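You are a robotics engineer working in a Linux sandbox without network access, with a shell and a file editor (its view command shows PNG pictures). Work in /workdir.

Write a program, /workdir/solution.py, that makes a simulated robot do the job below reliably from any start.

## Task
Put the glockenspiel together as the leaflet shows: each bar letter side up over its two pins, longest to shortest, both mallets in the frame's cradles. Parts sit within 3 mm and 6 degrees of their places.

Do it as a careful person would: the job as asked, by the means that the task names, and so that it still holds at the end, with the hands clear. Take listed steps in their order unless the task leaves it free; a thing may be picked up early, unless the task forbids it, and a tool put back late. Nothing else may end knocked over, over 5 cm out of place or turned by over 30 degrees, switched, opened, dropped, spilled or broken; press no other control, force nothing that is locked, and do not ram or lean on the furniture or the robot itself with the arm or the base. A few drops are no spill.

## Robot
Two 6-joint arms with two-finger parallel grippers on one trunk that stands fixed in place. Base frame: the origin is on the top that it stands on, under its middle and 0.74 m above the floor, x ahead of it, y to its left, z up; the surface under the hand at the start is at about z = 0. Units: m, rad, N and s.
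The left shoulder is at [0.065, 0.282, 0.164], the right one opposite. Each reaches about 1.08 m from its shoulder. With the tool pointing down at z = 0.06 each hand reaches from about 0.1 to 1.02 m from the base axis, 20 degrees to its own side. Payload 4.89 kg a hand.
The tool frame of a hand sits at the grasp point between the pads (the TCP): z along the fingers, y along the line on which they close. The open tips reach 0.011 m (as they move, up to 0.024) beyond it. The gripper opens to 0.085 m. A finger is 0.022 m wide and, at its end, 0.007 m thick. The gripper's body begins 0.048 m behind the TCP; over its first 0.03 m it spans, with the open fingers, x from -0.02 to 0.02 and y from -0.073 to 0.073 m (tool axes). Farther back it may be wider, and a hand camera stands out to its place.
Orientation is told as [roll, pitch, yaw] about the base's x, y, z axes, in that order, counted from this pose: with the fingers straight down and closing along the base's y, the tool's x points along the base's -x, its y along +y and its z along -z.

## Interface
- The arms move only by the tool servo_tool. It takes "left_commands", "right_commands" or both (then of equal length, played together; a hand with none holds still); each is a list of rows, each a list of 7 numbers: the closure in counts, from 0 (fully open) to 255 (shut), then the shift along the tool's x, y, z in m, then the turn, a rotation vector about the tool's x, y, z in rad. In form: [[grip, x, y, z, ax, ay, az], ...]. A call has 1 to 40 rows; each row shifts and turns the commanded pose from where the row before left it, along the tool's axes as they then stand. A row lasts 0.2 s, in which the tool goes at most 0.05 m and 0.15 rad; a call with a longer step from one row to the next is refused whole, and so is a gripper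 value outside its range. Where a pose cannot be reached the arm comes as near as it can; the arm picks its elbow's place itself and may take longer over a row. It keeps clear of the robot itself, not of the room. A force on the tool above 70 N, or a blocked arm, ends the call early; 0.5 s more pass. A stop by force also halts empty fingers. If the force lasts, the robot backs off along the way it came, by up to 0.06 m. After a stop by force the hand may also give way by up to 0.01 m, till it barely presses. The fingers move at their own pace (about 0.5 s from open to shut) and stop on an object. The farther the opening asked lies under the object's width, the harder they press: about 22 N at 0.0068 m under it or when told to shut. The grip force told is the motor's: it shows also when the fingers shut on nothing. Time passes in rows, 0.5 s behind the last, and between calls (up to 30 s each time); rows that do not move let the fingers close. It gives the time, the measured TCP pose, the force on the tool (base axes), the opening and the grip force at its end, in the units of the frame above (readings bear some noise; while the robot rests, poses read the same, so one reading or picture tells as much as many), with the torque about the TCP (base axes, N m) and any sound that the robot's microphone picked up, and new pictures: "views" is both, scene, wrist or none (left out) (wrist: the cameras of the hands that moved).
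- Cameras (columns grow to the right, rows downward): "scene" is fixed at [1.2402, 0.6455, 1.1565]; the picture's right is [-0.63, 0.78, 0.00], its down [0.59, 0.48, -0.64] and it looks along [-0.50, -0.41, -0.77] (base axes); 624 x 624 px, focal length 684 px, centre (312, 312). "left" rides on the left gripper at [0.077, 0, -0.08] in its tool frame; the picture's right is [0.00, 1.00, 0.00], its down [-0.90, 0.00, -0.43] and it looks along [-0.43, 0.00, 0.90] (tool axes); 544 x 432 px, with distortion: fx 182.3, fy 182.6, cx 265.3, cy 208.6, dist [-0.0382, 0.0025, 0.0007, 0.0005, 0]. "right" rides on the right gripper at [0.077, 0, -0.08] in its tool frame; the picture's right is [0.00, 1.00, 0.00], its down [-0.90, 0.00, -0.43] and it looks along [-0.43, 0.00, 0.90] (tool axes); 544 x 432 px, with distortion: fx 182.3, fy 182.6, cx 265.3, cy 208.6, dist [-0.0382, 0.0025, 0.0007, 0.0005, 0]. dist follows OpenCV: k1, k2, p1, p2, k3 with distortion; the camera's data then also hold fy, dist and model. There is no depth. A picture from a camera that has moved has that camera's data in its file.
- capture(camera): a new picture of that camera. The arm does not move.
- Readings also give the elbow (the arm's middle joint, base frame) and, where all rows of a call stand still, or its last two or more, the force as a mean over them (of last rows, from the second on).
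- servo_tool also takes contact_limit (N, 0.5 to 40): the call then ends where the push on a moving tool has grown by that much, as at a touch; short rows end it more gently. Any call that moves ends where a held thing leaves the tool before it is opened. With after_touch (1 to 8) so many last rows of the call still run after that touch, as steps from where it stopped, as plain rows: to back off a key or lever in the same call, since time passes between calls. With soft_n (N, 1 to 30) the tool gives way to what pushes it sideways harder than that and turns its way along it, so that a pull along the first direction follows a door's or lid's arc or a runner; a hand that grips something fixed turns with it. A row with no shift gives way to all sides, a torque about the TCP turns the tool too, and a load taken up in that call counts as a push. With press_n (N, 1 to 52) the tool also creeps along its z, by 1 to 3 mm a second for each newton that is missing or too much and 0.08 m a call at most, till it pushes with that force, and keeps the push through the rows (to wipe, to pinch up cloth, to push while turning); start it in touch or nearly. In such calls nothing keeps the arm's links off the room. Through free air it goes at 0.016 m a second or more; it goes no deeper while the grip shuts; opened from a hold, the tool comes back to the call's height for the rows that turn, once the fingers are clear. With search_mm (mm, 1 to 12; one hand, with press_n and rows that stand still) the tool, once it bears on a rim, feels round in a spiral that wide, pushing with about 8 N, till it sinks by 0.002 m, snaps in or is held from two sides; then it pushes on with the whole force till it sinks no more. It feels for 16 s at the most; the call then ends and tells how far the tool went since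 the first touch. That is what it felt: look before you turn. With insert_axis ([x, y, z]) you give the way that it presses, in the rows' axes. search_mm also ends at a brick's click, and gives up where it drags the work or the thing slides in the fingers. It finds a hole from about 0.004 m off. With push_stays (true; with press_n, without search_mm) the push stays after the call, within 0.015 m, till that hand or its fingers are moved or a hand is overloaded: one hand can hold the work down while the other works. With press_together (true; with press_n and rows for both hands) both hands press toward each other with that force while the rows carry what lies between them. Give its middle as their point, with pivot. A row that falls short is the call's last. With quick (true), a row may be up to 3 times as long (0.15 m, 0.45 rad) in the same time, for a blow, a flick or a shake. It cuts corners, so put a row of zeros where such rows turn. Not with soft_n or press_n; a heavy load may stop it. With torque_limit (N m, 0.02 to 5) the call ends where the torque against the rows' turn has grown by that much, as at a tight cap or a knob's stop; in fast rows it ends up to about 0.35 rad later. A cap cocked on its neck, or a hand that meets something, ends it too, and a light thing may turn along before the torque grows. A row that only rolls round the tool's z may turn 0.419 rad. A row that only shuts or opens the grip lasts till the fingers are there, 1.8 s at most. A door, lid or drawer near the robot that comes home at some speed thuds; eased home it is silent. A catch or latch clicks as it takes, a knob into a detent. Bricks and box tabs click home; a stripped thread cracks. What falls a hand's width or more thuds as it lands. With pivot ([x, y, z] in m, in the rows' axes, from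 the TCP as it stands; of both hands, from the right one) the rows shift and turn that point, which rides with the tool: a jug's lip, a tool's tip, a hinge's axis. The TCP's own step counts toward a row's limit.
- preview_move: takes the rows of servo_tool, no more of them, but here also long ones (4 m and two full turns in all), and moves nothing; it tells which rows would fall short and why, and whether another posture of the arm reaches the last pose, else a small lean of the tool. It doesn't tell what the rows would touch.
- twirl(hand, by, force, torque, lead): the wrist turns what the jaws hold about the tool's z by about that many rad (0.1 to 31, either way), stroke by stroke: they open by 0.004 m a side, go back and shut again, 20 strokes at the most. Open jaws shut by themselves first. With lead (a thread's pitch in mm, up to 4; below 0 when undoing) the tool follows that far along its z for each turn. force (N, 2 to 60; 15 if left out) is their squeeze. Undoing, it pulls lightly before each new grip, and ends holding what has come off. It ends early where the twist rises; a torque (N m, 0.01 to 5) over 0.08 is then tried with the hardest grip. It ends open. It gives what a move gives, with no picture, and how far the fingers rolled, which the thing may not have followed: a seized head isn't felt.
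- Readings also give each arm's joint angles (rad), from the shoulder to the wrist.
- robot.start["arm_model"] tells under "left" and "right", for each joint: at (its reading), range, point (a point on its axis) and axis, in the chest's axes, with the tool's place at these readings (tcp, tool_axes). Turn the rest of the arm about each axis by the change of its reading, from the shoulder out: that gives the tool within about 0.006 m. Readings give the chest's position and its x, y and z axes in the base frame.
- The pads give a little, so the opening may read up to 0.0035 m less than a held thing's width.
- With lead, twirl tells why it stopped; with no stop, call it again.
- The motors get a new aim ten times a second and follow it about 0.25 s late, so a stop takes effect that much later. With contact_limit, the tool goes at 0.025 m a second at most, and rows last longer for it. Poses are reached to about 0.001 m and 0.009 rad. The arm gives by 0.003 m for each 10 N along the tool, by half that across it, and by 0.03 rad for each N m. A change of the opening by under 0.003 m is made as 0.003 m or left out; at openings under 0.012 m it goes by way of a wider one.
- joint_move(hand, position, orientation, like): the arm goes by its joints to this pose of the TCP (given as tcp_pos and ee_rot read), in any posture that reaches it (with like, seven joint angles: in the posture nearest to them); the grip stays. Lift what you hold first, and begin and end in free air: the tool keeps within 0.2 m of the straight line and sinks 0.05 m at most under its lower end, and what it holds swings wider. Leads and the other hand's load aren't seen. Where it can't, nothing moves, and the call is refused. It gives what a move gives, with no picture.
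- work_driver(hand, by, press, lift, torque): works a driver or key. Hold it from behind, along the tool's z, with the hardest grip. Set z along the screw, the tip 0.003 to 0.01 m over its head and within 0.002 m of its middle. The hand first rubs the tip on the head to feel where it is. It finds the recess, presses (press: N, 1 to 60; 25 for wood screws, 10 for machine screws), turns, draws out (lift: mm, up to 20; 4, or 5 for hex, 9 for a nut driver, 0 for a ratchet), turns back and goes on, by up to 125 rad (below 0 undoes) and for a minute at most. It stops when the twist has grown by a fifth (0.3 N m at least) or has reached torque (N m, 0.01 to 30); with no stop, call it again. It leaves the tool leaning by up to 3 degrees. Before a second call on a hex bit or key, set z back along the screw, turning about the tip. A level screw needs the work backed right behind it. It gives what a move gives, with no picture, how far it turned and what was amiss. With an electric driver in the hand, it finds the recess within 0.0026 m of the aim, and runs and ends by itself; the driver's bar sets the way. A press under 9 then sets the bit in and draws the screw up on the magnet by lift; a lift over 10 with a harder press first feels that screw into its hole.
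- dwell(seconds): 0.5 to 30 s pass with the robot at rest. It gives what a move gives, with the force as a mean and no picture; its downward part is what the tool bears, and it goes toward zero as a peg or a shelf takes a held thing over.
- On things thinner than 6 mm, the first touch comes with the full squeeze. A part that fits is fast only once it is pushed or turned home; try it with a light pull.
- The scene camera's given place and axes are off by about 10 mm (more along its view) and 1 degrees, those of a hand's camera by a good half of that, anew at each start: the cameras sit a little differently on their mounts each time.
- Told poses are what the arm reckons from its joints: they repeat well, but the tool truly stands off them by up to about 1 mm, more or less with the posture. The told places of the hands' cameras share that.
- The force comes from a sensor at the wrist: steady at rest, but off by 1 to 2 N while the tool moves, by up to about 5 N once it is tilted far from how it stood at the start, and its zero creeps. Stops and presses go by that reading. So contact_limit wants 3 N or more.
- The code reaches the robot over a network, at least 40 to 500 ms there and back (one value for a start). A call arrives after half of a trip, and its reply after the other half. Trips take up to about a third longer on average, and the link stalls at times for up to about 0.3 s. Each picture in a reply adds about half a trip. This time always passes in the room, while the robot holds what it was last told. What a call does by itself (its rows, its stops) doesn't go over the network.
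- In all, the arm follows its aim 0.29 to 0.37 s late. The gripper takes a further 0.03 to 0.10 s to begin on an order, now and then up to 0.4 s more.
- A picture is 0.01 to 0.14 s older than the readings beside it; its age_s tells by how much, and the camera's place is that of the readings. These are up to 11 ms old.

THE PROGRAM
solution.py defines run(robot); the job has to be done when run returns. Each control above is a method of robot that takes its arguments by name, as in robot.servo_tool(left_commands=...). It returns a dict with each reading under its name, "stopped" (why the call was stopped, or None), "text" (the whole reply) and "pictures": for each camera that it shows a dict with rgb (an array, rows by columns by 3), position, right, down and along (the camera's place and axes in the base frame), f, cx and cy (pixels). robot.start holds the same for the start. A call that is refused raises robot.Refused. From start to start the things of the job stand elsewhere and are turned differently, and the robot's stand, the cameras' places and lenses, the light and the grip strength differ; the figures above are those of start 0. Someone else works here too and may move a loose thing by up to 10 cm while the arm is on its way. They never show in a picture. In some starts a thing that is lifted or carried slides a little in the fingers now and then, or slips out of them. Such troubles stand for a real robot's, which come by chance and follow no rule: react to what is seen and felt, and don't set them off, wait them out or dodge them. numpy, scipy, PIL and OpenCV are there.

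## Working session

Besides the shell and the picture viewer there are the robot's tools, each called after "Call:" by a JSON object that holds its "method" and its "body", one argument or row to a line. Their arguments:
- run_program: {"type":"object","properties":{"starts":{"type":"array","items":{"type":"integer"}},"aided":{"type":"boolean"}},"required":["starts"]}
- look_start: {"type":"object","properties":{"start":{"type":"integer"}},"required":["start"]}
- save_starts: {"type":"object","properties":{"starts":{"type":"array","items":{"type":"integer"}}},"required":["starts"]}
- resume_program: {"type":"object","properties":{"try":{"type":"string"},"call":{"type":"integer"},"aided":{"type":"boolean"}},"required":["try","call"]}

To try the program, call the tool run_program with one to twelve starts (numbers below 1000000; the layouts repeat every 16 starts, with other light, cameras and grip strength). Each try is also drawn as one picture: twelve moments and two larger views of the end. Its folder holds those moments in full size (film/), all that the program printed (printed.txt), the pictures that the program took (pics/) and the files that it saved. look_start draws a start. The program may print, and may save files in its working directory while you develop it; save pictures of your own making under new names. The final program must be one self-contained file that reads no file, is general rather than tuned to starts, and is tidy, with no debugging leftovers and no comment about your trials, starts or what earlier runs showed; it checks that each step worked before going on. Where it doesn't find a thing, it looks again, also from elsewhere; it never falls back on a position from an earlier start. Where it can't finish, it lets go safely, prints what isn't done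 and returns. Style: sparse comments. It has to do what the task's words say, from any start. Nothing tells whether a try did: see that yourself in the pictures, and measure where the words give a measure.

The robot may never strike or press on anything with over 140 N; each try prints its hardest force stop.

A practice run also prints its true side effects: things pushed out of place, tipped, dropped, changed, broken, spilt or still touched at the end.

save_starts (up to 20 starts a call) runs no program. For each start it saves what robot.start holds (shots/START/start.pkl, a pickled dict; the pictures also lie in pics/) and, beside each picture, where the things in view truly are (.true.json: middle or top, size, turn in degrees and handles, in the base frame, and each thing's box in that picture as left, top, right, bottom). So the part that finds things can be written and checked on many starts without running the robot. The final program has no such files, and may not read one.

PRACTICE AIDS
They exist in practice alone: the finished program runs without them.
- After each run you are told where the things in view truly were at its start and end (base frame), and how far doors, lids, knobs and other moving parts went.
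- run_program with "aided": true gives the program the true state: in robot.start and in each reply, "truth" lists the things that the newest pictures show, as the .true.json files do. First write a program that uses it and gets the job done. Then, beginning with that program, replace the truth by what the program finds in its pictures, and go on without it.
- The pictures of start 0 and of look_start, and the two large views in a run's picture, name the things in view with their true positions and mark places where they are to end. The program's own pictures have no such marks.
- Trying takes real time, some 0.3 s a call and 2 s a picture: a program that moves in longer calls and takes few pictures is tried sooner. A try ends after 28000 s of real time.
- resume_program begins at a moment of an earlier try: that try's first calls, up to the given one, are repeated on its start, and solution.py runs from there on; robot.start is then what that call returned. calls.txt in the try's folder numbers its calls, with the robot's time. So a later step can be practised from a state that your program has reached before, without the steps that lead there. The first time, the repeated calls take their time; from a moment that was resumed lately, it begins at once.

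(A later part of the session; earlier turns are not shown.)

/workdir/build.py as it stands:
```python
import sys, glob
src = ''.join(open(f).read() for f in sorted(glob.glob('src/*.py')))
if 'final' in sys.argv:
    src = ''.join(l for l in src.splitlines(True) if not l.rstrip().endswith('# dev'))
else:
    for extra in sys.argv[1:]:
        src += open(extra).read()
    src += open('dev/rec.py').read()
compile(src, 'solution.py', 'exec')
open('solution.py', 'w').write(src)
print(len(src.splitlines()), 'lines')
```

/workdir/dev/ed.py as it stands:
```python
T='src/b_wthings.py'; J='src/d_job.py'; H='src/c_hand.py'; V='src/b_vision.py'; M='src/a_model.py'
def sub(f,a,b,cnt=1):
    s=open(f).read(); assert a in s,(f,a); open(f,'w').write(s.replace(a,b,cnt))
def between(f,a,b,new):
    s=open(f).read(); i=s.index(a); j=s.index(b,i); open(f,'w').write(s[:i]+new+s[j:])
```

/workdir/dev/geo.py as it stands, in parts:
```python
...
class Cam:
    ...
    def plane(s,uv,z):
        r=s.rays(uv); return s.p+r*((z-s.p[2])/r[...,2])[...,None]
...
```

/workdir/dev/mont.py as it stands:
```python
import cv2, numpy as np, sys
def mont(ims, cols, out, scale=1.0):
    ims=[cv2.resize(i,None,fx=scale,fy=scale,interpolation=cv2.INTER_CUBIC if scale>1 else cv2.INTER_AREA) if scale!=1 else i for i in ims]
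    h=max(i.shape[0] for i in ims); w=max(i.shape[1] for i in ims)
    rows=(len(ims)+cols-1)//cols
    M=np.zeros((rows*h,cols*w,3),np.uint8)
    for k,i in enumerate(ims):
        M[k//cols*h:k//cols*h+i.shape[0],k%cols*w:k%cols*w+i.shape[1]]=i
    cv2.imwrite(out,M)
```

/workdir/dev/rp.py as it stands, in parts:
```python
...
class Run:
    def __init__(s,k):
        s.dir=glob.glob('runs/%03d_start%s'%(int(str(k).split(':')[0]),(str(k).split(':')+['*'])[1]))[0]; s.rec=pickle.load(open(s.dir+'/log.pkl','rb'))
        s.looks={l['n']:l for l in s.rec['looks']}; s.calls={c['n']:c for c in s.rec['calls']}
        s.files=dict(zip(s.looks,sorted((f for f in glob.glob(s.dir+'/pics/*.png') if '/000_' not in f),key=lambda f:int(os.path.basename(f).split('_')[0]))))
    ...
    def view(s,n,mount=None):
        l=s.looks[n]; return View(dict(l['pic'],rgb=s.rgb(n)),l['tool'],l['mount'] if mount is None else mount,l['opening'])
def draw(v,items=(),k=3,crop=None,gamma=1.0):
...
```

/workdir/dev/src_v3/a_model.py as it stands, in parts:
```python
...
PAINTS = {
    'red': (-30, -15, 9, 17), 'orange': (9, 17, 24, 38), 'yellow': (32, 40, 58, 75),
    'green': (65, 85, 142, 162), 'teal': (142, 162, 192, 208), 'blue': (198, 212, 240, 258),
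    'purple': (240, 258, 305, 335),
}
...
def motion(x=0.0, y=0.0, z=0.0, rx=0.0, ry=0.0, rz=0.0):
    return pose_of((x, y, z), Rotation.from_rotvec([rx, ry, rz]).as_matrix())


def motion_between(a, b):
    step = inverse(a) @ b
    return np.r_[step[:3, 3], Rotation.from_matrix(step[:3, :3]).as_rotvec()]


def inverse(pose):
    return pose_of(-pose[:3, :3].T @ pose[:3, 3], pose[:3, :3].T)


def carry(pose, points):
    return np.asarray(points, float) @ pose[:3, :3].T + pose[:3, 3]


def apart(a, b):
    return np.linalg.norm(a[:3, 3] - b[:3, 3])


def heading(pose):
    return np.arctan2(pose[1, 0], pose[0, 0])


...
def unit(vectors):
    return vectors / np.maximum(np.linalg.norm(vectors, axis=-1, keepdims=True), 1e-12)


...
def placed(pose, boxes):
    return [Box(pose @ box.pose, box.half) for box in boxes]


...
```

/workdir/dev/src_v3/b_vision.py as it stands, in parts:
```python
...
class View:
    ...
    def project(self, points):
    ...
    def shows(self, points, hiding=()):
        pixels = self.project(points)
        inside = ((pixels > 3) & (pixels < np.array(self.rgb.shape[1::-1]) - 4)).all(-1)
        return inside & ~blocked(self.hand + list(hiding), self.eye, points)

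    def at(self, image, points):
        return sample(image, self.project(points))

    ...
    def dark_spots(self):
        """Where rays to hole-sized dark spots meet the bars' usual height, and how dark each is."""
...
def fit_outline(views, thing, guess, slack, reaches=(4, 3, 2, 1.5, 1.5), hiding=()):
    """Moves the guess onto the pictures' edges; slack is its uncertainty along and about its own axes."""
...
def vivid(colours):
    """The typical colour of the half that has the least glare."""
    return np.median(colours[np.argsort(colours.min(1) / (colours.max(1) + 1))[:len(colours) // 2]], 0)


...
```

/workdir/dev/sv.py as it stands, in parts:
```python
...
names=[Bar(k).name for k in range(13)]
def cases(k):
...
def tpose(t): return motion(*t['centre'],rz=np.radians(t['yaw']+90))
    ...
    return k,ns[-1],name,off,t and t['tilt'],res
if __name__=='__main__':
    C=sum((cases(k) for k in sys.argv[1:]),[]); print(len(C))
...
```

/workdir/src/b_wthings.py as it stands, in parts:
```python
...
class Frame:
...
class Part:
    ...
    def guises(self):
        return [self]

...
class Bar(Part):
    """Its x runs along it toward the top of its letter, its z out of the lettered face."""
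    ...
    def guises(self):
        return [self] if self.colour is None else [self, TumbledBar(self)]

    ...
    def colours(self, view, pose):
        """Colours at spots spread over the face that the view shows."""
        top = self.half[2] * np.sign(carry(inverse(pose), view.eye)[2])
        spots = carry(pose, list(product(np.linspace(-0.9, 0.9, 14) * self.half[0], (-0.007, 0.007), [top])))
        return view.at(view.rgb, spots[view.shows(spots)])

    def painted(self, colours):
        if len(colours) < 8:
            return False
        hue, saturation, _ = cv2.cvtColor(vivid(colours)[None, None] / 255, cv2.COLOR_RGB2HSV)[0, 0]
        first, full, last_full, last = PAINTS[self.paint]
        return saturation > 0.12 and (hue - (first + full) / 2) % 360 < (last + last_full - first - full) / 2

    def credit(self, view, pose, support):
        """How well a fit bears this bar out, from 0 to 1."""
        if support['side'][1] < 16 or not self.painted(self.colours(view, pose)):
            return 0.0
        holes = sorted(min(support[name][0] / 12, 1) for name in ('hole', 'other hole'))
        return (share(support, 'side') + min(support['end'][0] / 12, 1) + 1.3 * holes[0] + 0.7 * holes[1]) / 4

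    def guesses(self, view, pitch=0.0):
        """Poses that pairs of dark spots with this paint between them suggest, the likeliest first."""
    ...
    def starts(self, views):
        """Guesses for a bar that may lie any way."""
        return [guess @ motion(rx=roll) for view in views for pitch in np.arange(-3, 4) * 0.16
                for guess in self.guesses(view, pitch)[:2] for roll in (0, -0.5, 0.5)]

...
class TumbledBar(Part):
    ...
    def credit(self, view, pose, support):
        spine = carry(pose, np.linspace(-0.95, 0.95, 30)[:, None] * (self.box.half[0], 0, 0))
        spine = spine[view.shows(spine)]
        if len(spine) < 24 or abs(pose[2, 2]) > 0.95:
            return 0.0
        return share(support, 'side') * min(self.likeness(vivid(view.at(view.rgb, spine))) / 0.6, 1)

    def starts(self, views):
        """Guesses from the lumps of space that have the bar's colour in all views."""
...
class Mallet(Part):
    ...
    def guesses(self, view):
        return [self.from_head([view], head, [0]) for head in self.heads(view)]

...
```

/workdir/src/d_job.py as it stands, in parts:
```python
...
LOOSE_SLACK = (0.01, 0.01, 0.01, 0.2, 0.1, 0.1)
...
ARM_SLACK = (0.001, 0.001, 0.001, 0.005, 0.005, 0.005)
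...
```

Call:
{"method": "resume_program", "body": {
  "try": "021_start56",
  "call": 66,
  "aided": true
}}

```text
start 56: the program ran to its end; ended at 365 s after 54 calls; force stops 0; side effects: none; picture: runs/022_start56/film.png
truly, at the start (base frame, m): glockenspiel frame middle [0.458, 0.046, 0.031], turned 91.0 degrees; long red tone bar middle [0.459, -0.287, 0.023], turned 175.0 degrees; long orange tone bar middle [0.379, 0.395, 0.023], turned 173.0 degrees; long yellow tone bar middle [0.602, -0.299, 0.023], turned 175.0 degrees; long green tone bar middle [0.522, 0.378, 0.023], turned 173.0 degrees; long teal tone bar middle [0.363, -0.279, 0.023], turned 175.0 degrees; long blue tone bar middle [0.507, -0.291, 0.023], turned 175.0 degrees; long purple tone bar middle [0.426, 0.39, 0.023], turned 173.0 degrees; short red tone bar middle [0.411, -0.283, 0.023], turned 175.0 degrees; short orange tone bar middle [0.283, 0.407, 0.023], turned 173.0 degrees; short yellow tone bar middle [0.65, -0.303, 0.023], turned 175.0 degrees; short green tone bar middle [0.331, 0.401, 0.023], turned 173.0 degrees; short teal tone bar middle [0.474, 0.384, 0.023], turned 173.0 degrees; short blue tone bar middle [0.554, -0.295, 0.023], turned 175.0 degrees; red-headed mallet middle [0.652, 0.017, 0.031], turned 87.0 degrees; red-headed mallet middle [0.615, 0.019, 0.031], turned -93.0 degrees
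truly, at the end (base frame, m): glockenspiel frame middle [0.458, 0.046, 0.031], turned 91.0 degrees; long red tone bar middle [0.424, -0.134, 0.048], turned 91.0 degrees; long orange tone bar middle [0.423, -0.104, 0.048], turned 91.0 degrees; long yellow tone bar middle [0.602, -0.299, 0.023], turned 175.0 degrees; long green tone bar middle [0.522, 0.378, 0.023], turned 173.0 degrees; long teal tone bar middle [0.363, -0.28, 0.023], turned 175.0 degrees; long blue tone bar middle [0.507, -0.291, 0.023], turned 175.0 degrees; long purple tone bar middle [0.426, 0.39, 0.023], turned 173.0 degrees; short red tone bar middle [0.411, -0.283, 0.023], turned 175.0 degrees; short orange tone bar middle [0.283, 0.407, 0.023], turned 173.0 degrees; short yellow tone bar middle [0.65, -0.303, 0.023], turned 175.0 degrees; short green tone bar middle [0.331, 0.401, 0.023], turned 173.0 degrees; short teal tone bar middle [0.474, 0.384, 0.023], turned 173.0 degrees; short blue tone bar middle [0.554, -0.295, 0.023], turned 175.0 degrees; red-headed mallet middle [0.652, 0.017, 0.031], turned 87.0 degrees; red-headed mallet middle [0.615, 0.019, 0.031], turned -93.0 degrees
Not in place: long yellow bar, long green bar, long teal bar, long blue bar, long purple bar, short red bar, short orange bar, short yellow bar, short green bar, short teal bar, short blue bar, inner mallet, outer mallet.
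cpu 41.5
```

```bash
cd /workdir; cut -c1-200 runs/022_start56/notes.txt | grep -v astray; python dev/res.py 21:53 28 "long red"
```

```text
[1]    SHORT [ -6.4  58.5  23.9  17.4  46.5 -58.4] [0.48 0.32 0.5 ]
[3] frame [([0.4204, 0.0457, -0.0006], (0.015), [{'felt': (319, 388), 'pin': (147, 204), 'cradle': (144, 168)}]), ([0.42, 0.0678, -0.0077], (0.015), [{'felt': (311, 389), 'pin': (35, 192), 'cradle': (
[3] long orange bar
[10]   survey long orange bar [((0.99), [0.4259, 0.2931, 0.0097], (3.123), (-0.041), (-0.31)), ((0.99), [0.4258, 0.2931, 0.0096], (3.122), (-0.042), (-0.3)), ((0.99), [0.4258, 0.2931, 0.0097], (3.123)
[10]     letter [0.87 0.75 0.   0.  ]
[10]   grasp left 0.013 0.036 False 0.0
[10]   drag 0.05 0.018 0 0
[12]    STOP stopped in row 16 (left hand): the force on the tool changed by as much as was asked; the commanded pose now lies on the row's line, as far along as the tool got
[13]    SHORT [ 0.3 -0.4  8.1  2.  -2.  -0. ] [0.376 0.276 0.038]
[16]   glance 0.29 [ -1.6   2.4  -0.5   0.2 -13.7 -31.5]
[19] frame [([0.4204, 0.0456, -0.0009], (0.015), [{'felt': (328, 390), 'pin': (129, 204), 'cradle': (145, 168)}]), ([0.4201, 0.0643, -0.0067], (0.015), [{'felt': (318, 387), 'pin': (36, 196), 'cradle'
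[26]   survey long orange bar [((1.0), [0.3925, 0.2796, 0.003], (3.13), (-0.002), (0.02)), ((1.0), [0.3925, 0.2796, 0.003], (3.13), (-0.002), (0.01)), ((1.0), [0.3925, 0.2795, 0.0031], (3.13), (-0.002
[26]     letter [0.86 0.69 0.   0.  ]
[26]   grasp left 0.005 0.03 True 0.058
[32]    STOP stopped in row 12 (left hand): the force on the tool changed by as much as was asked; the commanded pose now lies on the row's line, as far along as the tool got
[41]   survey long orange bar [((1.0), [0.3795, 0.3948, 0.0229], (-1.699), (0.0), (0.01)), ((1.0), [0.3794, 0.3948, 0.0229], (-1.699), (-0.001), (-0.01)), ((1.0), [0.3795, 0.3948, 0.0229], (-1.699), (
[41]     letter [0.89 0.75 0.   0.  ]
[41]   grasp left 0.013 0.03 True 0.012
[47]   held 0.89 [ 0.4  0.1  0.6  0.  -0.6 -2.3]
[47]   refit [ 1.   0.6  0.3  0.4 -1.  -2.3] [{'felt': (132, 199), 'pin': (78, 98), 'cradle': (63, 84)}]
[53]   glance 1.0 [  1.    0.5   1.6  -0.4 -12.2   7.2]
[53]     letter [0.89 0.73 0.   0.  ]
{'long red bar': 'stray', 'long orange bar': 'source', 'long yellow bar': 'source', 'long green bar': 'source', 'long teal bar': 'source', 'long blue bar': 'source', 'long purple bar': 'source', 'short red bar': 'source', 'short orange bar': 'source', 'short yellow bar': 'source', 'short green bar': 'source', 'short teal bar': 'source', 'short blue bar': 'source'}
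1351 lines
```

```bash
cd /workdir; python - <<'E'
import sys; sys.path.insert(0,'dev')
from rp import *
R=Run('22:56'); print(R.calls[1]['r']['text'][:700]); 
R=Run('21:56')
for n in (63,64,65,66): print(n,R.calls[n]['name'],R.calls[n]['r'].get('left_tcp_pos'),R.calls[n]['r'].get('left_ee_rot'))
E
sed -n 62,70p runs/021_start56/calls.txt | cut -c1-160; grep _READ= dev/_res.py | cut -c1-200
```

```text
time_s: 190.8
left_tcp_pos: [0.4864, 0.3785, 0.4761]
left_ee_rot: [-0.016, 0.047, 0.058]
left_force: [-0.1, 0.2, 0.1]
left_ft_torque: [-0.03, -0.02, 0.01]
left_gripper_width: 0.0851
left_finger_force: 0.0
left_joint angles: [-0.225, -0.117, 0.0, 1.332, 1.166, 1.564, -0.169]
left_elbow: [0.0128, 0.402, 0.586]
right_tcp_pos: [0.4793, -0.3193, 0.5003]
right_ee_rot: [-0.002, 0.0, -0.005]
right_force: [-0.3, 0.2, 0.1]
right_ft_torque: [-0.04, -0.06, -0.01]
right_gripper_width: 0.0358
right_finger_force: 0.1
right_joint angles: [-0.079, -0.117, 0.0, 1.278, 1.161, 1.573, -0.075]
right_elbow: [0.0109, -0.4091, 0.586]
left joints allow a turn about the tool's z of: [2.793, -3.142]
chest position: [0.
63 servo_tool [0.4272, 0.2926, 0.039] [-0.002, -0.005, 0.072]
64 servo_tool [0.4266, 0.2925, 0.0898] [-0.002, -0.005, 0.072]
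65 servo_tool [0.4118, 0.3092, 0.0892] [-0.009, -0.11, 0.074]
66 capture None None
62 180.2 s servo_tool
63 182.4 s servo_tool
64 184.7 s servo_tool
65 186.2 s servo_tool
66 186.5 s capture
67 190.1 s servo_tool
68 193.7 s servo_tool
69 193.9 s capture
70 198.8 s servo_tool
_READ={'left_tcp_pos': [0.4805, 0.3199, 0.4995], 'left_ee_rot': [0.002, -0.004, -0.004], 'left_gripper_width': 0.0853, 'right_tcp_pos': [0.4037, -0.1569, 0.11], 'right_ee_rot': [-0.002, -0.005, -0.014
```

Call:
{"method": "resume_program", "body": {
  "try": "021_start53",
  "call": 28,
  "aided": true
}}

```text
start 53: the program ran to its end; ended at 665 s after 144 calls; force stops 0; side effects: none; picture: runs/023_start53/film.png
truly, at the start (base frame, m): glockenspiel frame middle [0.444, 0.023, 0.031], turned 89.0 degrees; long red tone bar middle [0.419, -0.306, 0.023], turned -178.0 degrees; long orange tone bar middle [0.466, 0.41, 0.023], turned 178.0 degrees; long yellow tone bar middle [0.563, -0.302, 0.023], turned -178.0 degrees; long green tone bar middle [0.61, 0.406, 0.023], turned 178.0 degrees; long teal tone bar middle [0.323, -0.309, 0.023], turned -178.0 degrees; long blue tone bar middle [0.467, -0.305, 0.023], turned -178.0 degrees; long purple tone bar middle [0.514, 0.408, 0.023], turned 178.0 degrees; short red tone bar middle [0.371, -0.308, 0.023], turned -178.0 degrees; short orange tone bar middle [0.37, 0.413, 0.023], turned 178.0 degrees; short yellow tone bar middle [0.611, -0.301, 0.023], turned -178.0 degrees; short green tone bar middle [0.418, 0.411, 0.023], turned 178.0 degrees; short teal tone bar middle [0.562, 0.407, 0.023], turned 178.0 degrees; short blue tone bar middle [0.515, -0.303, 0.023], turned -178.0 degrees; red-headed mallet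 middle [0.652, 0.079, 0.031], turned 97.0 degrees; red-headed mallet middle [0.615, 0.075, 0.031], turned -83.0 degrees
truly, at the end (base frame, m): glockenspiel frame middle [0.444, 0.023, 0.031], turned 89.0 degrees; long red tone bar middle [0.414, -0.208, 0.008], turned -88.0 degrees; long orange tone bar middle [0.466, 0.41, 0.023], turned 178.0 degrees; long yellow tone bar middle [0.563, -0.302, 0.023], turned -178.0 degrees; long green tone bar middle [0.61, 0.406, 0.023], turned 178.0 degrees; long teal tone bar middle [0.323, -0.309, 0.023], turned -178.0 degrees; long blue tone bar middle [0.467, -0.305, 0.023], turned -178.0 degrees; long purple tone bar middle [0.514, 0.408, 0.023], turned 178.0 degrees; short red tone bar middle [0.371, -0.308, 0.023], turned -178.0 degrees; short orange tone bar middle [0.37, 0.413, 0.023], turned 178.0 degrees; short yellow tone bar middle [0.611, -0.301, 0.023], turned -178.0 degrees; short green tone bar middle [0.418, 0.411, 0.023], turned 178.0 degrees; short teal tone bar middle [0.562, 0.407, 0.023], turned 178.0 degrees; short blue tone bar middle [0.515, -0.303, 0.023], turned -178.0 degrees; red-headed mallet middle [0.652, 0.079, 0.031], turned 97.0 degrees; red-headed mallet middle [0.615, 0.075, 0.031], turned -83.0 degrees
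Not in place: long red bar, long orange bar, long yellow bar, long green bar, long teal bar, long blue bar, long purple bar, short red bar, short orange bar, short yellow bar, short green bar, short teal bar, short blue bar, inner mallet, outer mallet.
cpu 254.9
```

```bash
cd /workdir; cut -c1-200 runs/023_start53/notes.txt | grep -v astray | head -40
```

```text
[2] frame [([0.4067, 0.0232, -0.0001], (-0.015), [{'felt': (397, 416), 'pin': (141, 192), 'cradle': (169, 174)}]), ([0.4066, 0.0081, 0.0043], (-0.016), [{'felt': (322, 416), 'pin': (17, 200), 'cradle'
[2] long red bar
[8]   survey long red bar [((0.62), [0.4213, -0.3468, 0.0184], (-0.006), (-0.03), (-0.08)), ((0.61), [0.4213, -0.3468, 0.0185], (3.137), (0.028), (0.09))]
[16]   survey long red bar []
[22]   survey long red bar [((0.76), [0.4138, -0.2084, 0.0086], (0.035), (0.006), (-0.42)), ((0.7), [0.4139, -0.2076, 0.0097], (0.038), (0.013), (-0.31)), ((0.67), [0.414, -0.2074, 0.0099], (0.024), (
[30]   survey long red bar [((0.64), [0.421, -0.3434, 0.0208], (0.002), (-0.009), (0.0))]
[36]   survey long red bar []
[42]   survey long red bar []
[44]   search long red bar [[0.343, -0.308, -0.006], [0.343, -0.314, -0.007]]
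[50]   survey long red bar []
[53]   search long red bar []
[56]   search long red bar [[0.42, -0.348, 0.017], [0.488, -0.238, 0.023], [0.414, -0.209, 0.009], [0.339, -0.341, -0.009], [0.34, -0.331, -0.005]]
[62]   survey long red bar []
[65]   search long red bar [[0.422, -0.344, 0.02]]
[72]   survey long red bar []
[74]   search long red bar [[0.334, -0.293, -0.004]]
[80]   survey long red bar []
[83]   search long red bar []
[86]   search long red bar [[0.412, -0.21, 0.005]]
[92]   survey long red bar []
[95]   search long red bar []
[98]   search long red bar [[0.351, -0.303, -0.01]]
[104]   survey long red bar []
[107]   search long red bar []
[114]   survey long red bar [((0.76), [0.4138, -0.2087, 0.0075], (-3.111), (0.004), (0.25)), ((0.71), [0.4137, -0.2083, 0.0085], (-3.109), (-0.007), (0.09)), ((0.69), [0.4141, -0.2087, 0.0082], (-3.11
[122]   survey long red bar []
[128]   survey long red bar [((0.64), [0.5775, -0.0301, 0.0265], (-3.063), (0.128), (-0.46))]
[136]   survey long red bar []
[143]   survey long red bar []
```

```bash
cd /workdir; cat > dev/g1.py <<'E'
import sys; sys.path.insert(0,'dev')
from rp import *
R=Run('23:53'); bar=Bar(0); fr=Frame()
fp=motion(0.4067,0.0232,rz=-0.015); hid=placed(fp,fr.wood)
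true=motion(0.414,-0.208,0.008,rz=0.035)@motion(rx=-0.52)
ims=[]
for n in (8,22,30):
    ns=[m for m in R.looks if m<=n][-3:]; views=[R.view(m) for m in ns]
    S=bar.starts(views); print(n,len(S),[round(1000*apart(s,true)) for s in S[::3]])
    for h in ((),hid):
        f=fit_outline(views,bar,true,LOOSE_SLACK,(4,3,2,1.5),h)
        print('  ',np.round(motion_between(true,f.pose)*1000),f.support)
        print('     ',[round(bar.credit(v,*[(p,s[0]) for p,s in [fit_outline([v],bar,f.pose,ARM_SLACK,(1.5,),h)]][0]),2) for v in views])
    row=[]
    for v in views:
        c=v.project(true[:3,3]).astype(int); x0=int(np.clip(c[0]-110,0,544-220)); y0=int(np.clip(c[1]-80,0,432-160))
        row.append(draw(v,[(bar,f.pose,hid)],2,(x0,y0,x0+220,y0+160),0.7))
    ims.append(np.hstack(row))
cv2.imwrite('v/a.png',np.vstack(ims))
E
python dev/g1.py
```

```text
8 126 [63, 76, 55, 47, 61, 124, 24, 134, 134, 60, 83, 55, 66, 125, 128, 159, 106, 142, 137, 144, 135, 130, 118, 115, 105, 110, 68, 79, 62, 83, 234, 126, 77, 79, 78, 67, 83, 65, 62, 134, 61, 138]
   [-0. -0. -0.  5. -0. -7.] [{'side': (52, 76), 'end': (12, 14), 'hole': (11, 16), 'other hole': (16, 16)}, {'side': (59, 76), 'end': (14, 14), 'hole': (14, 16), 'other hole': (16, 16)}, {'side': (63, 76), 'end': (14, 14), 'hole': (16, 16), 'other hole': (16, 16)}]
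      [0.0, np.float64(0.96), np.float64(0.96)]
   [-0. -0. -0.  4.  2. -5.] [{'side': (37, 38), 'end': (9, 9), 'hole': (0, 0), 'other hole': (10, 10)}, {'side': (42, 49), 'end': (13, 13), 'hole': (13, 16), 'other hole': (16, 16)}, {'side': (62, 76), 'end': (14, 14), 'hole': (16, 16), 'other hole': (16, 16)}]
      [0.0, np.float64(0.97), np.float64(0.96)]
22 126 [30, 75, 49, 102, 57, 76, 64, 57, 81, 64, 53, 54, 149, 53, 54, 262, 65, 76, 59, 344, 65, 89, 54, 42, 80, 56, 125, 189, 34, 56, 17, 90, 5, 40, 1, 168, 2, 40, 7, 47, 19, 57]
   [-0. -1.  0. 92. -4. -3.] [{'side': (45, 75), 'end': (7, 7), 'hole': (5, 16), 'other hole': (5, 16)}, {'side': (52, 71), 'end': (7, 7), 'hole': (4, 16), 'other hole': (10, 16)}, {'side': (51, 76), 'end': (13, 14), 'hole': (13, 16), 'other hole': (16, 16)}]
      [0.0, np.float64(0.6), np.float64(0.92)]
   [-0. -1.  0. 69. -1. -2.] [{'side': (18, 21), 'end': (7, 7), 'hole': (0, 0), 'other hole': (0, 0)}, {'side': (41, 42), 'end': (7, 7), 'hole': (0, 0), 'other hole': (0, 0)}, {'side': (39, 41), 'end': (12, 13), 'hole': (12, 16), 'other hole': (16, 16)}]
      [0.0, np.float64(0.39), np.float64(0.99)]
30 126 [113, 120, 121, 123, 130, 123, 134, 123, 137, 121, 137, 104, 135, 109, 82, 136, 108, 82, 122, 83, 135, 134, 139, 153, 106, 176, 136, 116, 107, 84, 109, 129, 66, 154, 131, 63, 145, 133, 103, 99, 76, 104]
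   [-0. -0. -0. 17.  1. -9.] [{'side': (70, 76), 'end': (14, 14), 'hole': (14, 16), 'other hole': (16, 16)}, {'side': (62, 76), 'end': (14, 14), 'hole': (14, 16), 'other hole': (16, 16)}, {'side': (60, 76), 'end': (13, 14), 'hole': (12, 16), 'other hole': (15, 16)}]
      [np.float64(0.98), np.float64(0.97), np.float64(0.94)]
   [-0. -0. -0. 17.  1. -9.] [{'side': (71, 76), 'end': (14, 14), 'hole': (13, 16), 'other hole': (16, 16)}, {'side': (48, 52), 'end': (14, 14), 'hole': (13, 16), 'other hole': (16, 16)}, {'side': (46, 53), 'end': (13, 14), 'hole': (12, 16), 'other hole': (14, 16)}]
      [np.float64(0.98), np.float64(0.99), np.float64(0.97)]
```

```bash
cd /workdir; cat > dev/g2.py <<'E'
import sys; sys.path.insert(0,'dev')
from rp import *
R=Run('23:53'); bar=Bar(0); fr=Frame()
true=motion(0.414,-0.208,0.008,rz=0.035)@motion(rx=-0.52)
for n in (8,22,30):
    ns=[m for m in R.looks if m<=n][-3:]; views=[R.view(m) for m in ns]
    for v in views:
        sp,d=v.dark_spots(); px=v.project(sp); h=v.project(carry(true,bar.holes))
        i=[np.argmin(np.linalg.norm(px-q,axis=1)) for q in h]
        G=bar.guesses(v)
        c=bar.colours(v,true)
        print(n,len(sp),[(int(k),round(float(np.linalg.norm(px[k]-q)),1),round(float(d[k]),2)) for k,q in zip(i,h)],len(G),[(k,round(1000*apart(g,true))) for k,g in enumerate(G) if apart(g,true)<0.02],bar.painted(c),vivid(c).round())
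E
python dev/g2.py
```

```text
8 69 [(0, 0.7, 0.68), (46, 2.0, 0.11)] 40 [] False [170.  94.  71.]
8 64 [(32, 0.8, 0.17), (28, 0.7, 0.21)] 47 [(7, 1), (38, 18)] True [98. 29. 17.]
8 90 [(45, 0.9, 0.13), (76, 35.8, 0.07)] 38 [] True [78. 17. 11.]
22 67 [(28, 16.1, 0.15), (13, 6.1, 0.29)] 17 [] False [94. 59. 37.]
22 76 [(17, 2.7, 0.37), (68, 12.7, 0.07)] 36 [] True [125.  43.  35.]
22 74 [(1, 1.2, 0.49), (0, 1.3, 0.55)] 40 [(0, 1)] True [96. 26. 20.]
30 85 [(74, 35.1, 0.07), (81, 26.5, 0.06)] 41 [] True [99. 25. 18.]
30 79 [(33, 1.0, 0.19), (37, 0.5, 0.17)] 65 [(13, 1)] True [80. 25. 20.]
30 75 [(31, 0.4, 0.18), (36, 3.8, 0.14)] 54 [(11, 12), (15, 5)] True [79. 22. 17.]
```

```bash
cd /workdir; cat > dev/gs.py <<'E'
"""Recall of the survey's guesses."""
import sys; sys.path.insert(0,'dev')
from rp import *
import sv
from multiprocessing import Pool
def load():
    if not os.path.exists('/tmp/cases.pkl'):
        ks=[d[5:8].lstrip('0')+':'+d.split('start')[1] for d in sorted(glob.glob('runs/0[12]*_start*')) if int(d[5:8]) in (17,21) and os.path.exists(d+'/log.pkl')]
        C=sum((sv.cases(k) for k in ks),[]); out=[]
        for k,ns,name,g,T in C:
            R=Run(k); t=T.get(name[:-3]+'tone bar')
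            if not t or np.linalg.norm(np.array(t['centre'][:2])-R.looks[ns[-1]]['tool'][:2,3])>0.17: continue
            bar=Bar(sv.names.index(name)); t0=[q for q in R.calls[g]['r']['truth'] if q['name']==t['name']][0]
            out.append((k,ns,name,vivid(bar.colours(R.view(g),sv.tpose(t0))),t,T))
        pickle.dump(out,open('/tmp/cases.pkl','wb'))
    return pickle.load(open('/tmp/cases.pkl','rb'))
def rank(S,t):
    for i,s in enumerate(S):
        if np.linalg.norm(s[:3,3]-t['centre'])<0.008 and abs(np.sin(heading(s)-np.radians(t['yaw']+90)))<0.1: return i
    return -1
def setup(c):
    k,ns,name,col,t,T=c; R=Run(k); bar=Bar(sv.names.index(name)); bar.colour=col
    return bar,[R.view(n) for n in ns],t
def work(c):
    bar,views,t=setup(c); t0=time.time(); out=[]
    for g in bar.guises():
        S=g.starts(views); out+=[rank(S,t),len(S)]
    return c[0],c[1][-1],c[2],round(np.linalg.norm(np.array(t['centre'][:2])-views[0].tool[:2,3]),2),t['tilt'],out,round(time.time()-t0,1)
if __name__=='__main__':
    C=load(); print(len(C))
    with Pool(2) as P: O=P.map(work,C,1)
    for o in O:
        if o[5][0]<0: print(*o)
    print('holes',sum(o[5][0]>=0 for o in O),'any',sum(o[5][0]>=0 or o[5][2]>=0 for o in O),'hull',sum(o[5][2]>=0 for o in O),'time',np.mean([o[-1] for o in O]))
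E
time python dev/gs.py
```

```text
111
17:48 100 long orange bar 0.15 129 [-1, 126, -1, 20] 9.4
17:48 122 long orange bar 0.14 129 [-1, 126, -1, 12] 7.9
17:48 173 long yellow bar 0.05 90 [-1, 126, -1, 48] 8.6
17:48 191 long yellow bar 0.0 90 [-1, 126, -1, 52] 8.6
17:48 251 long yellow bar 0.03 90 [-1, 126, -1, 44] 6.9
17:49 177 long green bar 0.09 90 [-1, 123, -1, 12] 7.4
17:49 187 long green bar 0.08 90 [-1, 123, -1, 16] 6.1
17:49 196 long green bar 0.01 90 [-1, 123, -1, 8] 7.8
17:49 232 long green bar 0.07 90 [-1, 120, -1, 8] 7.5
17:49 240 long green bar 0.05 90 [-1, 120, -1, 16] 7.0
17:49 250 long green bar 0.01 90 [-1, 111, -1, 8] 6.4
17:50 88 long green bar 0.01 83 [-1, 96, -1, 16] 6.6
17:50 126 long green bar 0.01 83 [-1, 108, -1, 16] 4.2
17:50 138 long green bar 0.03 83 [-1, 90, -1, 16] 6.7
17:50 504 long green bar 0.07 90 [-1, 126, -1, 8] 9.7
17:50 626 long green bar 0.05 90 [-1, 126, -1, 12] 11.1
17:50 638 long green bar 0.13 90 [-1, 126, -1, 12] 10.4
21:53 34 long red bar 0.05 150 [-1, 126, -1, 20] 9.2
21:53 45 long red bar 0.11 150 [-1, 126, -1, 32] 7.3
21:53 75 long red bar 0.13 157 [-1, 126, -1, 32] 7.3
21:53 89 long red bar 0.0 157 [-1, 126, -1, 40] 11.2
21:53 114 long red bar 0.17 157 [-1, 126, -1, 32] 5.7
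21:54 287 short yellow bar 0.16 28 [-1, 126, -1, 56] 12.7
21:54 293 short yellow bar 0.12 28 [-1, 126, -1, 68] 12.9
21:55 141 long blue bar 0.17 150 [-1, 24, -1, 4] 9.2
21:55 293 long blue bar 0.16 150 [-1, 126, -1, 16] 7.9
21:57 74 long orange bar 0.11 90 [-1, 126, -1, 64] 14.3
21:57 131 long orange bar 0.17 90 [-1, 126, -1, 48] 8.4
21:57 197 long orange bar 0.08 90 [-1, 126, -1, 20] 13.1
21:57 233 long orange bar 0.01 90 [-1, 126, -1, 28] 14.3
holes 81 any 81 hull 55 time 7.34054054054054
real	7m44.567s
user	13m30.745s
sys	0m19.838s
```

```bash
cd /workdir; cat > dev/hs.py <<'E'
"""Trial of hull + stencil guesses."""
import sys; sys.path.insert(0,'dev')
from gs import *
from scipy.ndimage import map_coordinates
SIG=float(os.environ.get('SIG',0.15))
def likeness(bar,colours): return np.exp(-((unit(colours) - unit(bar.colour)) ** 2).sum(-1) / SIG ** 2).astype(np.float32)
def peaks(grid, plane, stencil, size, turns, count, cell):
    steps = np.arange(-round(size / cell), round(size / cell) + 1) * cell
    x, y = np.meshgrid(steps, steps, indexing='ij')
    best, best_turn = np.full(plane.shape, -np.inf, np.float32), np.zeros(plane.shape)
    for turn in turns:
        weights = stencil(x * np.cos(turn) + y * np.sin(turn), y * np.cos(turn) - x * np.sin(turn))
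        up, down = np.maximum(weights, 0), np.maximum(-weights, 0)
        kernel = (up / up.sum() - down / down.sum()).astype(np.float32)
        score = cv2.filter2D(plane, -1, kernel, borderType=cv2.BORDER_CONSTANT)
        best_turn[score > best] = turn
        best = np.maximum(best, score)
    found = []
    while len(found) < count and best.max() > 0.1:
        peak = np.unravel_index(best.argmax(), best.shape)
        found.append(motion(*grid[peak], rz=best_turn[peak]))
        best[np.linalg.norm(grid - grid[peak], axis=-1) < 0.02] = 0
    return found
def hullmap(bar,views,hiding):
    steps = np.arange(-0.24, 0.24, 0.003); heights=np.arange(0.002, 0.08, 0.003)
    grid = np.stack(np.meshgrid(steps, steps, heights, indexing='ij'), -1) + np.r_[views[0].tool[:2, 3], 0]
    alike = np.array([view.at(likeness(bar,view.rgb), grid) for view in views])
    likely = np.sort(alike, 0)[-2] > 0.1
    shown = np.array([view.shows(grid[likely],hiding) for view in views])
    hull = np.zeros(likely.shape,np.float32)
    hull[likely] = np.where(shown, alike[:, likely], 1).min(0) * (shown.sum(0) > 1)
    return grid,hull,heights
def lumps(bar,views,hiding):
    grid,hull,heights=hullmap(bar,views,hiding); L=bar.half[0]
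    def stencil(x,y):
        x,y=np.abs(x)-L,np.abs(y)
        return 1.0*(x<0)*(y<0.005)-(x<0)*(y>0.014)*(y<0.02)-3.0*(x>0.003)*(x<0.012)*(y<0.008)
    out=[]
    for pose in peaks(grid[:,:,0]*(1,1,0),hull.max(2),stencil,L+0.015,np.radians(np.arange(0,180,2)),5,0.003):
        along=np.linspace(-0.8,0.8,20)*L
        cells=np.round((carry(pose,along[:,None]*(1,0,0))-grid[0,0,0])[:,:2]/0.003).astype(int).clip(0,len(grid)-1)
        w=hull[cells[:,0],cells[:,1]]**3+1e-9
        slope,z=np.polyfit(along,w@heights/w.sum(1),1,w=w.max(1)**0.5)
        out.append(pose@motion(z=z,ry=-np.arctan(slope)))
    return out
def hiding_of(c):
    k,ns,name,col,t,T=c
    solid=[b for n,q in T.items() if 'tone' in n and q is not t and q['tilt']<3 for b in placed(sv.tpose(q),Bar(sv.names.index(n.replace('tone ',''))).boxes)]
    if 'glockenspiel frame' in T:
        f=T['glockenspiel frame']; solid+=placed(motion(*f['centre'][:2],rz=np.radians(f['yaw']-90))@motion(-0.037),Frame().wood)
    return solid
def work(c):
    bar,views,t=setup(c); t0=time.time(); S=lumps(bar,views,hiding_of(c))
    d=[np.linalg.norm(s[:3,3]-t['centre']) for s in S] or [9]; i=int(np.argmin(d))
    return c[0],c[1][-1],c[2],round(np.linalg.norm(np.array(t['centre'][:2])-views[0].tool[:2,3]),2),t['tilt'],i,round(1000*d[i]),np.round(1000*(inverse(S[i])@np.r_[t['centre'],1])[:3]).tolist() if S else None,round(time.time()-t0,1)
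if __name__=='__main__':
    C=load()
    with Pool(2) as P: O=P.map(work,C,1)
    for o in O:
        if o[6]>5: print(*o)
    print([sum(o[6]<=k for o in O) for k in (3,5,8,12)],len(O),np.bincount([o[5] for o in O if o[6]<=8]),np.mean([o[-1] for o in O]))
E
time python dev/hs.py
```

```text
17:48 45 long red bar 0.04 12 0 6 [2.0, 2.0, -5.0] 4.2
17:48 56 long red bar 0.02 12 0 6 [2.0, 2.0, -5.0] 3.3
17:48 82 long orange bar 0.14 0 0 7 [-1.0, 4.0, -6.0] 5.8
17:48 100 long orange bar 0.15 129 0 6 [6.0, -0.0, 1.0] 8.0
17:48 122 long orange bar 0.14 129 1 8 [8.0, -1.0, -3.0] 5.9
17:48 148 long orange bar 0.09 129 0 6 [6.0, -0.0, -0.0] 7.3
17:48 162 long yellow bar 0.02 0 0 6 [-0.0, 3.0, -5.0] 11.2
17:48 173 long yellow bar 0.05 90 2 6 [1.0, -2.0, 6.0] 10.3
17:48 191 long yellow bar 0.0 90 0 12 [1.0, 1.0, 12.0] 9.4
17:48 280 long teal bar 0.1 0 0 9 [-0.0, 2.0, -9.0] 8.3
17:48 361 short red bar 0.0 21 3 185 [148.0, -81.0, -76.0] 7.6
17:48 497 short orange bar 0.0 19 1 6 [2.0, 3.0, 5.0] 7.6
17:48 591 short orange bar 0.0 20 3 8 [4.0, 2.0, 7.0] 6.7
17:49 49 long orange bar 0.05 18 0 19 [-6.0, -1.0, -18.0] 2.1
17:49 155 long green bar 0.08 0 4 7 [-4.0, -1.0, -6.0] 1.2
17:49 177 long green bar 0.09 90 0 8 [-0.0, -2.0, -8.0] 1.1
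17:49 240 long green bar 0.05 90 0 7 [-0.0, -3.0, -7.0] 0.9
17:50 88 long green bar 0.01 83 0 7 [-2.0, 0.0, -7.0] 2.5
17:50 138 long green bar 0.03 83 2 7 [-5.0, 1.0, -6.0] 1.4
17:50 184 long blue bar 0.0 0 0 9 [0.0, -3.0, -8.0] 1.3
17:50 226 long purple bar 0.0 0 0 9 [4.0, 1.0, -8.0] 0.8
17:50 322 short orange bar 0.09 0 0 8 [0.0, -1.0, -8.0] 2.4
17:50 504 long green bar 0.07 90 4 10 [-9.0, -0.0, -4.0] 2.1
17:50 626 long green bar 0.05 90 4 11 [-10.0, -0.0, -6.0] 1.9
17:50 638 long green bar 0.13 90 3 14 [-13.0, 1.0, -5.0] 2.0
17:51 145 long purple bar 0.05 12 0 7 [-4.0, 3.0, -5.0] 0.9
17:51 230 short teal bar 0.05 0 0 7 [-3.0, -0.0, -6.0] 0.9
17:51 256 short blue bar 0.02 0 0 7 [1.0, -1.0, -7.0] 5.0
21:52 49 long orange bar 0.12 0 4 113 [10.0, -112.0, 0.0] 11.6
21:52 119 long blue bar 0.11 0 1 6 [-4.0, -4.0, -1.0] 1.6
21:52 145 long purple bar 0.05 12 0 8 [-0.0, 1.0, -8.0] 14.1
21:52 171 short red bar 0.01 14 0 6 [-1.0, -1.0, -5.0] 2.5
21:52 201 short orange bar 0.07 180 1 8 [3.0, -2.0, -7.0] 5.8
21:52 232 short orange bar 0.06 0 0 7 [-1.0, 1.0, -7.0] 6.0
21:52 273 short green bar 0.04 0 0 9 [-2.0, -0.0, -8.0] 13.6
21:52 298 short teal bar 0.12 180 0 9 [7.0, 2.0, -6.0] 1.4
21:53 34 long red bar 0.05 150 2 78 [52.0, -55.0, -17.0] 5.3
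21:53 45 long red bar 0.11 150 3 101 [81.0, -46.0, -40.0] 4.6
21:53 60 long red bar 0.01 157 3 127 [116.0, -48.0, -21.0] 6.4
21:53 75 long red bar 0.13 157 4 265 [102.0, 245.0, -4.0] 5.4
21:53 89 long red bar 0.0 157 3 86 [60.0, -59.0, -16.0] 5.3
21:53 114 long red bar 0.17 157 4 108 [85.0, -49.0, -44.0] 5.2
21:54 91 long orange bar 0.05 0 2 32 [-19.0, 23.0, 12.0] 10.4
21:54 221 short yellow bar 0.13 28 0 96 [93.0, 14.0, 18.0] 8.3
21:54 229 short yellow bar 0.09 28 4 129 [-83.0, -94.0, -30.0] 10.3
21:54 239 short yellow bar 0.0 28 1 131 [-95.0, -85.0, -31.0] 8.8
21:54 271 short yellow bar 0.09 28 4 148 [123.0, 78.0, -27.0] 12.4
21:54 287 short yellow bar 0.16 28 1 47 [-4.0, -43.0, -17.0] 12.6
21:54 293 short yellow bar 0.12 28 4 108 [49.0, -86.0, -42.0] 8.7
21:55 34 long red bar 0.02 0 0 6 [3.0, -1.0, -5.0] 4.5
21:55 141 long blue bar 0.17 150 2 62 [26.0, 44.0, -35.0] 1.1
21:55 199 long blue bar 0.0 150 0 8 [1.0, 4.0, -7.0] 1.2
21:55 293 long blue bar 0.16 150 1 20 [3.0, -9.0, -18.0] 1.4
21:55 299 long blue bar 0.1 150 0 7 [-3.0, -2.0, -6.0] 1.2
21:56 34 long red bar 0.07 0 0 7 [-1.0, 3.0, -6.0] 4.0
21:56 76 long orange bar 0.02 21 0 7 [2.0, -0.0, -7.0] 3.0
21:57 34 long red bar 0.05 0 0 12 [0.0, 3.0, -11.0] 11.3
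21:57 48 long red bar 0.09 0 0 14 [-2.0, -2.0, -14.0] 12.5
21:57 131 long orange bar 0.17 90 4 105 [103.0, 22.0, 7.0] 11.9
21:57 266 long orange bar 0.01 0 0 8 [7.0, 2.0, 0.0] 11.2
21:57 321 long teal bar 0.02 12 0 6 [-0.0, -2.0, -6.0] 9.7
21:57 346 long blue bar 0.03 12 0 6 [0.0, -1.0, -6.0] 2.6
21:57 372 long purple bar 0.14 0 1 9 [-2.0, 1.0, -9.0] 10.1
21:57 398 short red bar 0.02 12 0 13 [-0.0, -1.0, -13.0] 7.9
[27, 47, 79, 89] 111 [68  6  3  1  1] 4.870270270270271
real	4m52.194s
user	9m1.338s
sys	0m12.706s
```

```bash
cd /workdir; cat > dev/g3.py <<'E'
import sys; sys.path.insert(0,'dev')
from hs import *
C=load(); ims=[]
hsv=lambda c:cv2.cvtColor(np.float32(c)[None,None]/255,cv2.COLOR_RGB2HSV)[0,0].round(2)
for key in (('21:53',34),('21:54',239),('17:48',191),('21:57',233),('17:48',361)):
    c=[c for c in C if (c[0],c[1][-1])==key][0]; bar,views,t=setup(c)
    print(key,bar.colour.round(),hsv(bar.colour),[(v.at(v.rgb,np.array([t['centre']]))[0].round().tolist()) for v in views])
    row=[np.dstack([likeness(bar,v.rgb)*255]*3)[20:300,40:500] for v in views[1:2]]+[views[1].rgb[20:300,40:500,::-1]]
    g,h,_=hullmap(bar,views,hiding_of(c)); row.append(np.dstack([cv2.resize(h.max(2)[::-1,::-1],(280,280))*255]*3))
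    ims.append(np.hstack(row))
cv2.imwrite('v/a.png',np.vstack(ims))
E
python dev/g3.py
```

```text
('21:53', 34) [181.  77.  69.] [4.1  0.62 0.71] [[152.0, 97.0, 81.0], [100.0, 32.0, 28.0], [109.0, 26.0, 18.0]]
('21:54', 239) [218. 172.  78.] [40.37  0.64  0.86] [[147.0, 112.0, 38.0], [147.0, 113.0, 43.0], [123.0, 96.0, 44.0]]
('17:48', 191) [170. 130.  51.] [39.63  0.7   0.67] [[77.0, 47.0, 7.0], [141.0, 105.0, 27.0], [143.0, 102.0, 20.0]]
('21:57', 233) [160.  81.  42.] [20.07  0.74  0.63] [[111.0, 50.0, 19.0], [103.0, 50.0, 20.0], [147.0, 78.0, 40.0]]
('17:48', 361) [163.  76.  63.] [7.69 0.61 0.64] [[145.0, 46.0, 36.0], [131.0, 56.0, 45.0], [155.0, 75.0, 64.0]][ WARN:0@18.983] global loadsave.cpp:1063 imwrite_ Unsupported depth image for selected encoder is fallbacked to CV_8U.
```

View /workdir/v/a.png

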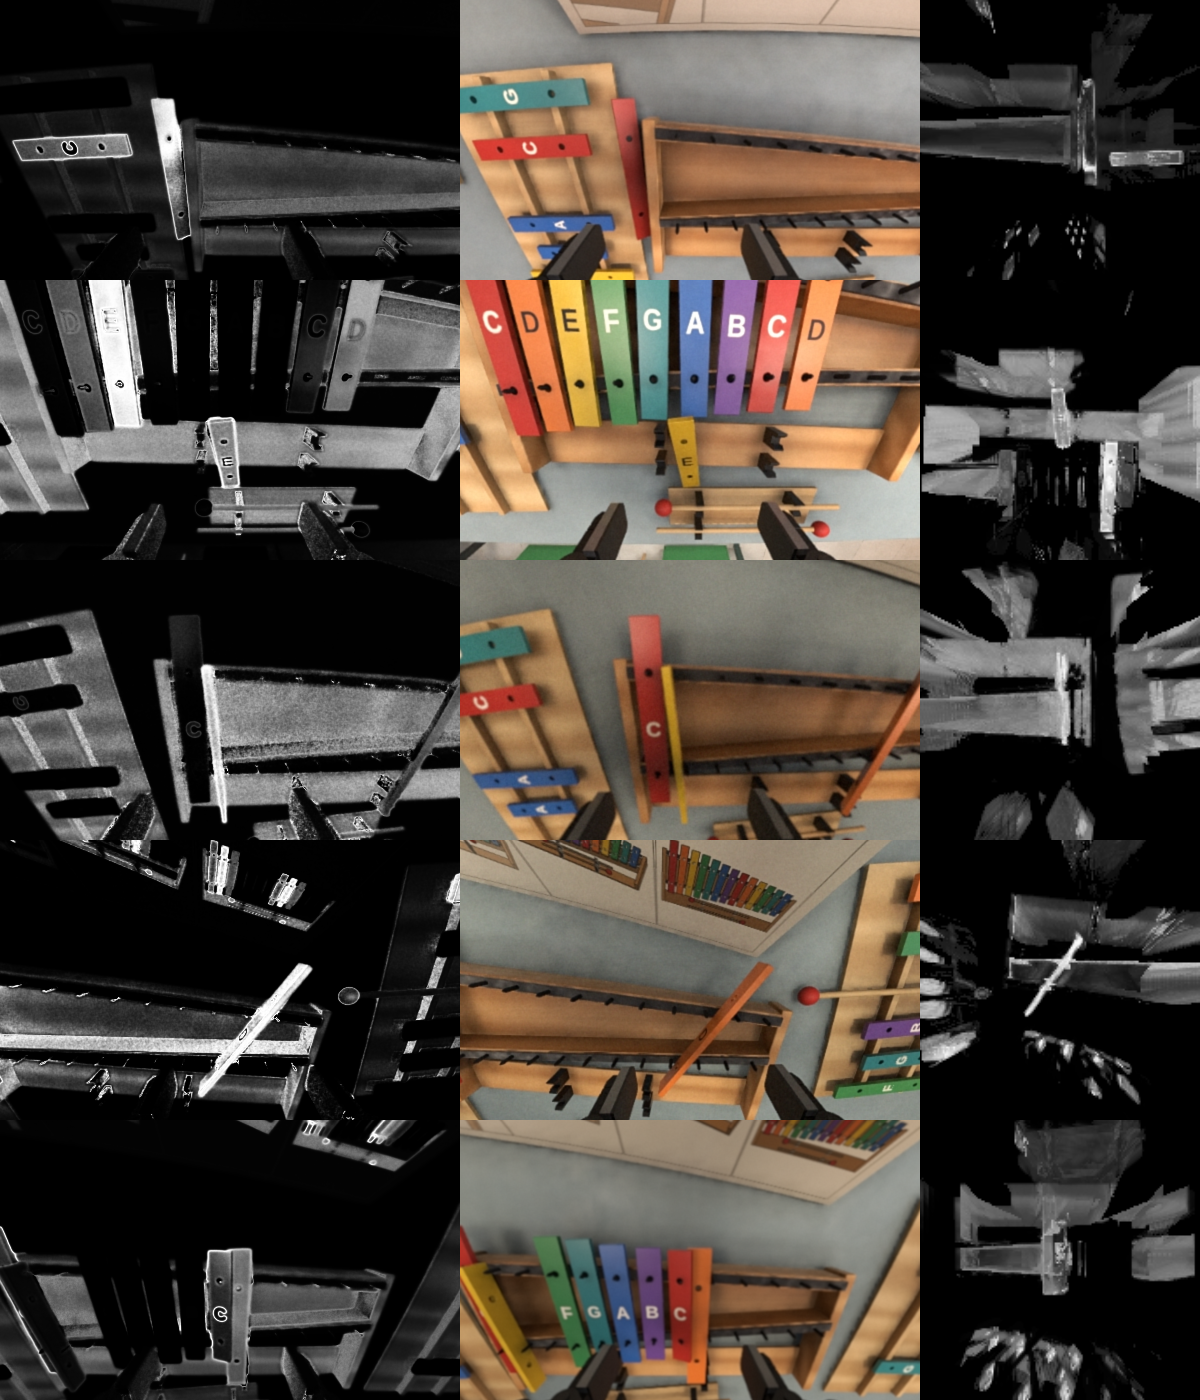

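```bash
cd /workdir; python - <<'E'
import sys; sys.path.insert(0,'dev')
from ed import *
f='dev/hs.py'
between(f,"def likeness(bar,colours)","def peaks",'''def likeness(bar,hsv):
    hue,sat,_=cv2.cvtColor(np.float32(bar.colour)[None,None]/255,cv2.COLOR_RGB2HSV)[0,0]
    off=((hsv[...,0]-hue+180)%360-180)/np.ptp(PAINTS[bar.paint])*5
    return (np.exp(-off**2)*np.interp(hsv[...,1]/sat,[0.4,0.9],[0,1])*np.interp(hsv[...,2],[0.08,0.18],[0,1])).astype(np.float32)
''')
sub(f,"likeness(bar,view.rgb)","likeness(bar,view.hsv)")
sub('dev/g3.py',"likeness(bar,v.rgb)","likeness(bar,v.hsv)")
E
python dev/g3.py >/dev/null 2>&1; time python dev/hs.py | awk '$8>8 || NF<11'
```

```text
real	1m41.765s
user	3m8.147s
sys	0m9.339s
```

```bash
cd /workdir; sed -i 's/if o\[6\]>5: print/if o[6]>9: print/' dev/hs.py; python dev/hs.py
```

```text
17:48 173 long yellow bar 0.05 90 1 16 [16.0, -0.0, -3.0] 6.5
17:49 155 long green bar 0.08 0 3 262 [214.0, 20.0, -149.0] 0.9
17:49 232 long green bar 0.07 90 0 211 [196.0, -43.0, -65.0] 0.8
17:49 262 long teal bar 0.01 0 0 17 [-4.0, 2.0, -17.0] 0.8
17:50 152 long teal bar 0.04 155 0 12 [-2.0, 4.0, 11.0] 0.9
17:50 504 long green bar 0.07 90 3 97 [89.0, 37.0, -12.0] 1.0
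17:50 626 long green bar 0.05 90 4 116 [82.0, 28.0, -76.0] 0.9
17:50 638 long green bar 0.13 90 4 14 [-13.0, 1.0, -5.0] 0.8
21:52 145 long purple bar 0.05 12 0 12 [0.0, -11.0, -4.0] 0.9
21:52 201 short orange bar 0.07 180 4 229 [212.0, -36.0, -78.0] 1.4
21:54 287 short yellow bar 0.16 28 2 31 [-29.0, 7.0, -5.0] 4.4
21:55 141 long blue bar 0.17 150 1 68 [30.0, 36.0, -50.0] 1.0
21:55 293 long blue bar 0.16 150 3 21 [6.0, -9.0, -18.0] 0.8
21:57 48 long red bar 0.09 0 0 10 [-1.0, 2.0, -10.0] 1.0
21:57 131 long orange bar 0.17 90 0 24 [-2.0, -3.0, 24.0] 4.0
21:57 321 long teal bar 0.02 12 2 13 [-9.0, 3.0, -10.0] 0.7
21:57 346 long blue bar 0.03 12 3 10 [2.0, -1.0, -10.0] 0.7
21:57 372 long purple bar 0.14 0 0 27 [-16.0, 13.0, -18.0] 0.6
[29, 53, 87, 97] 111 [79  2  2  3  1] 1.5540540540540535
```

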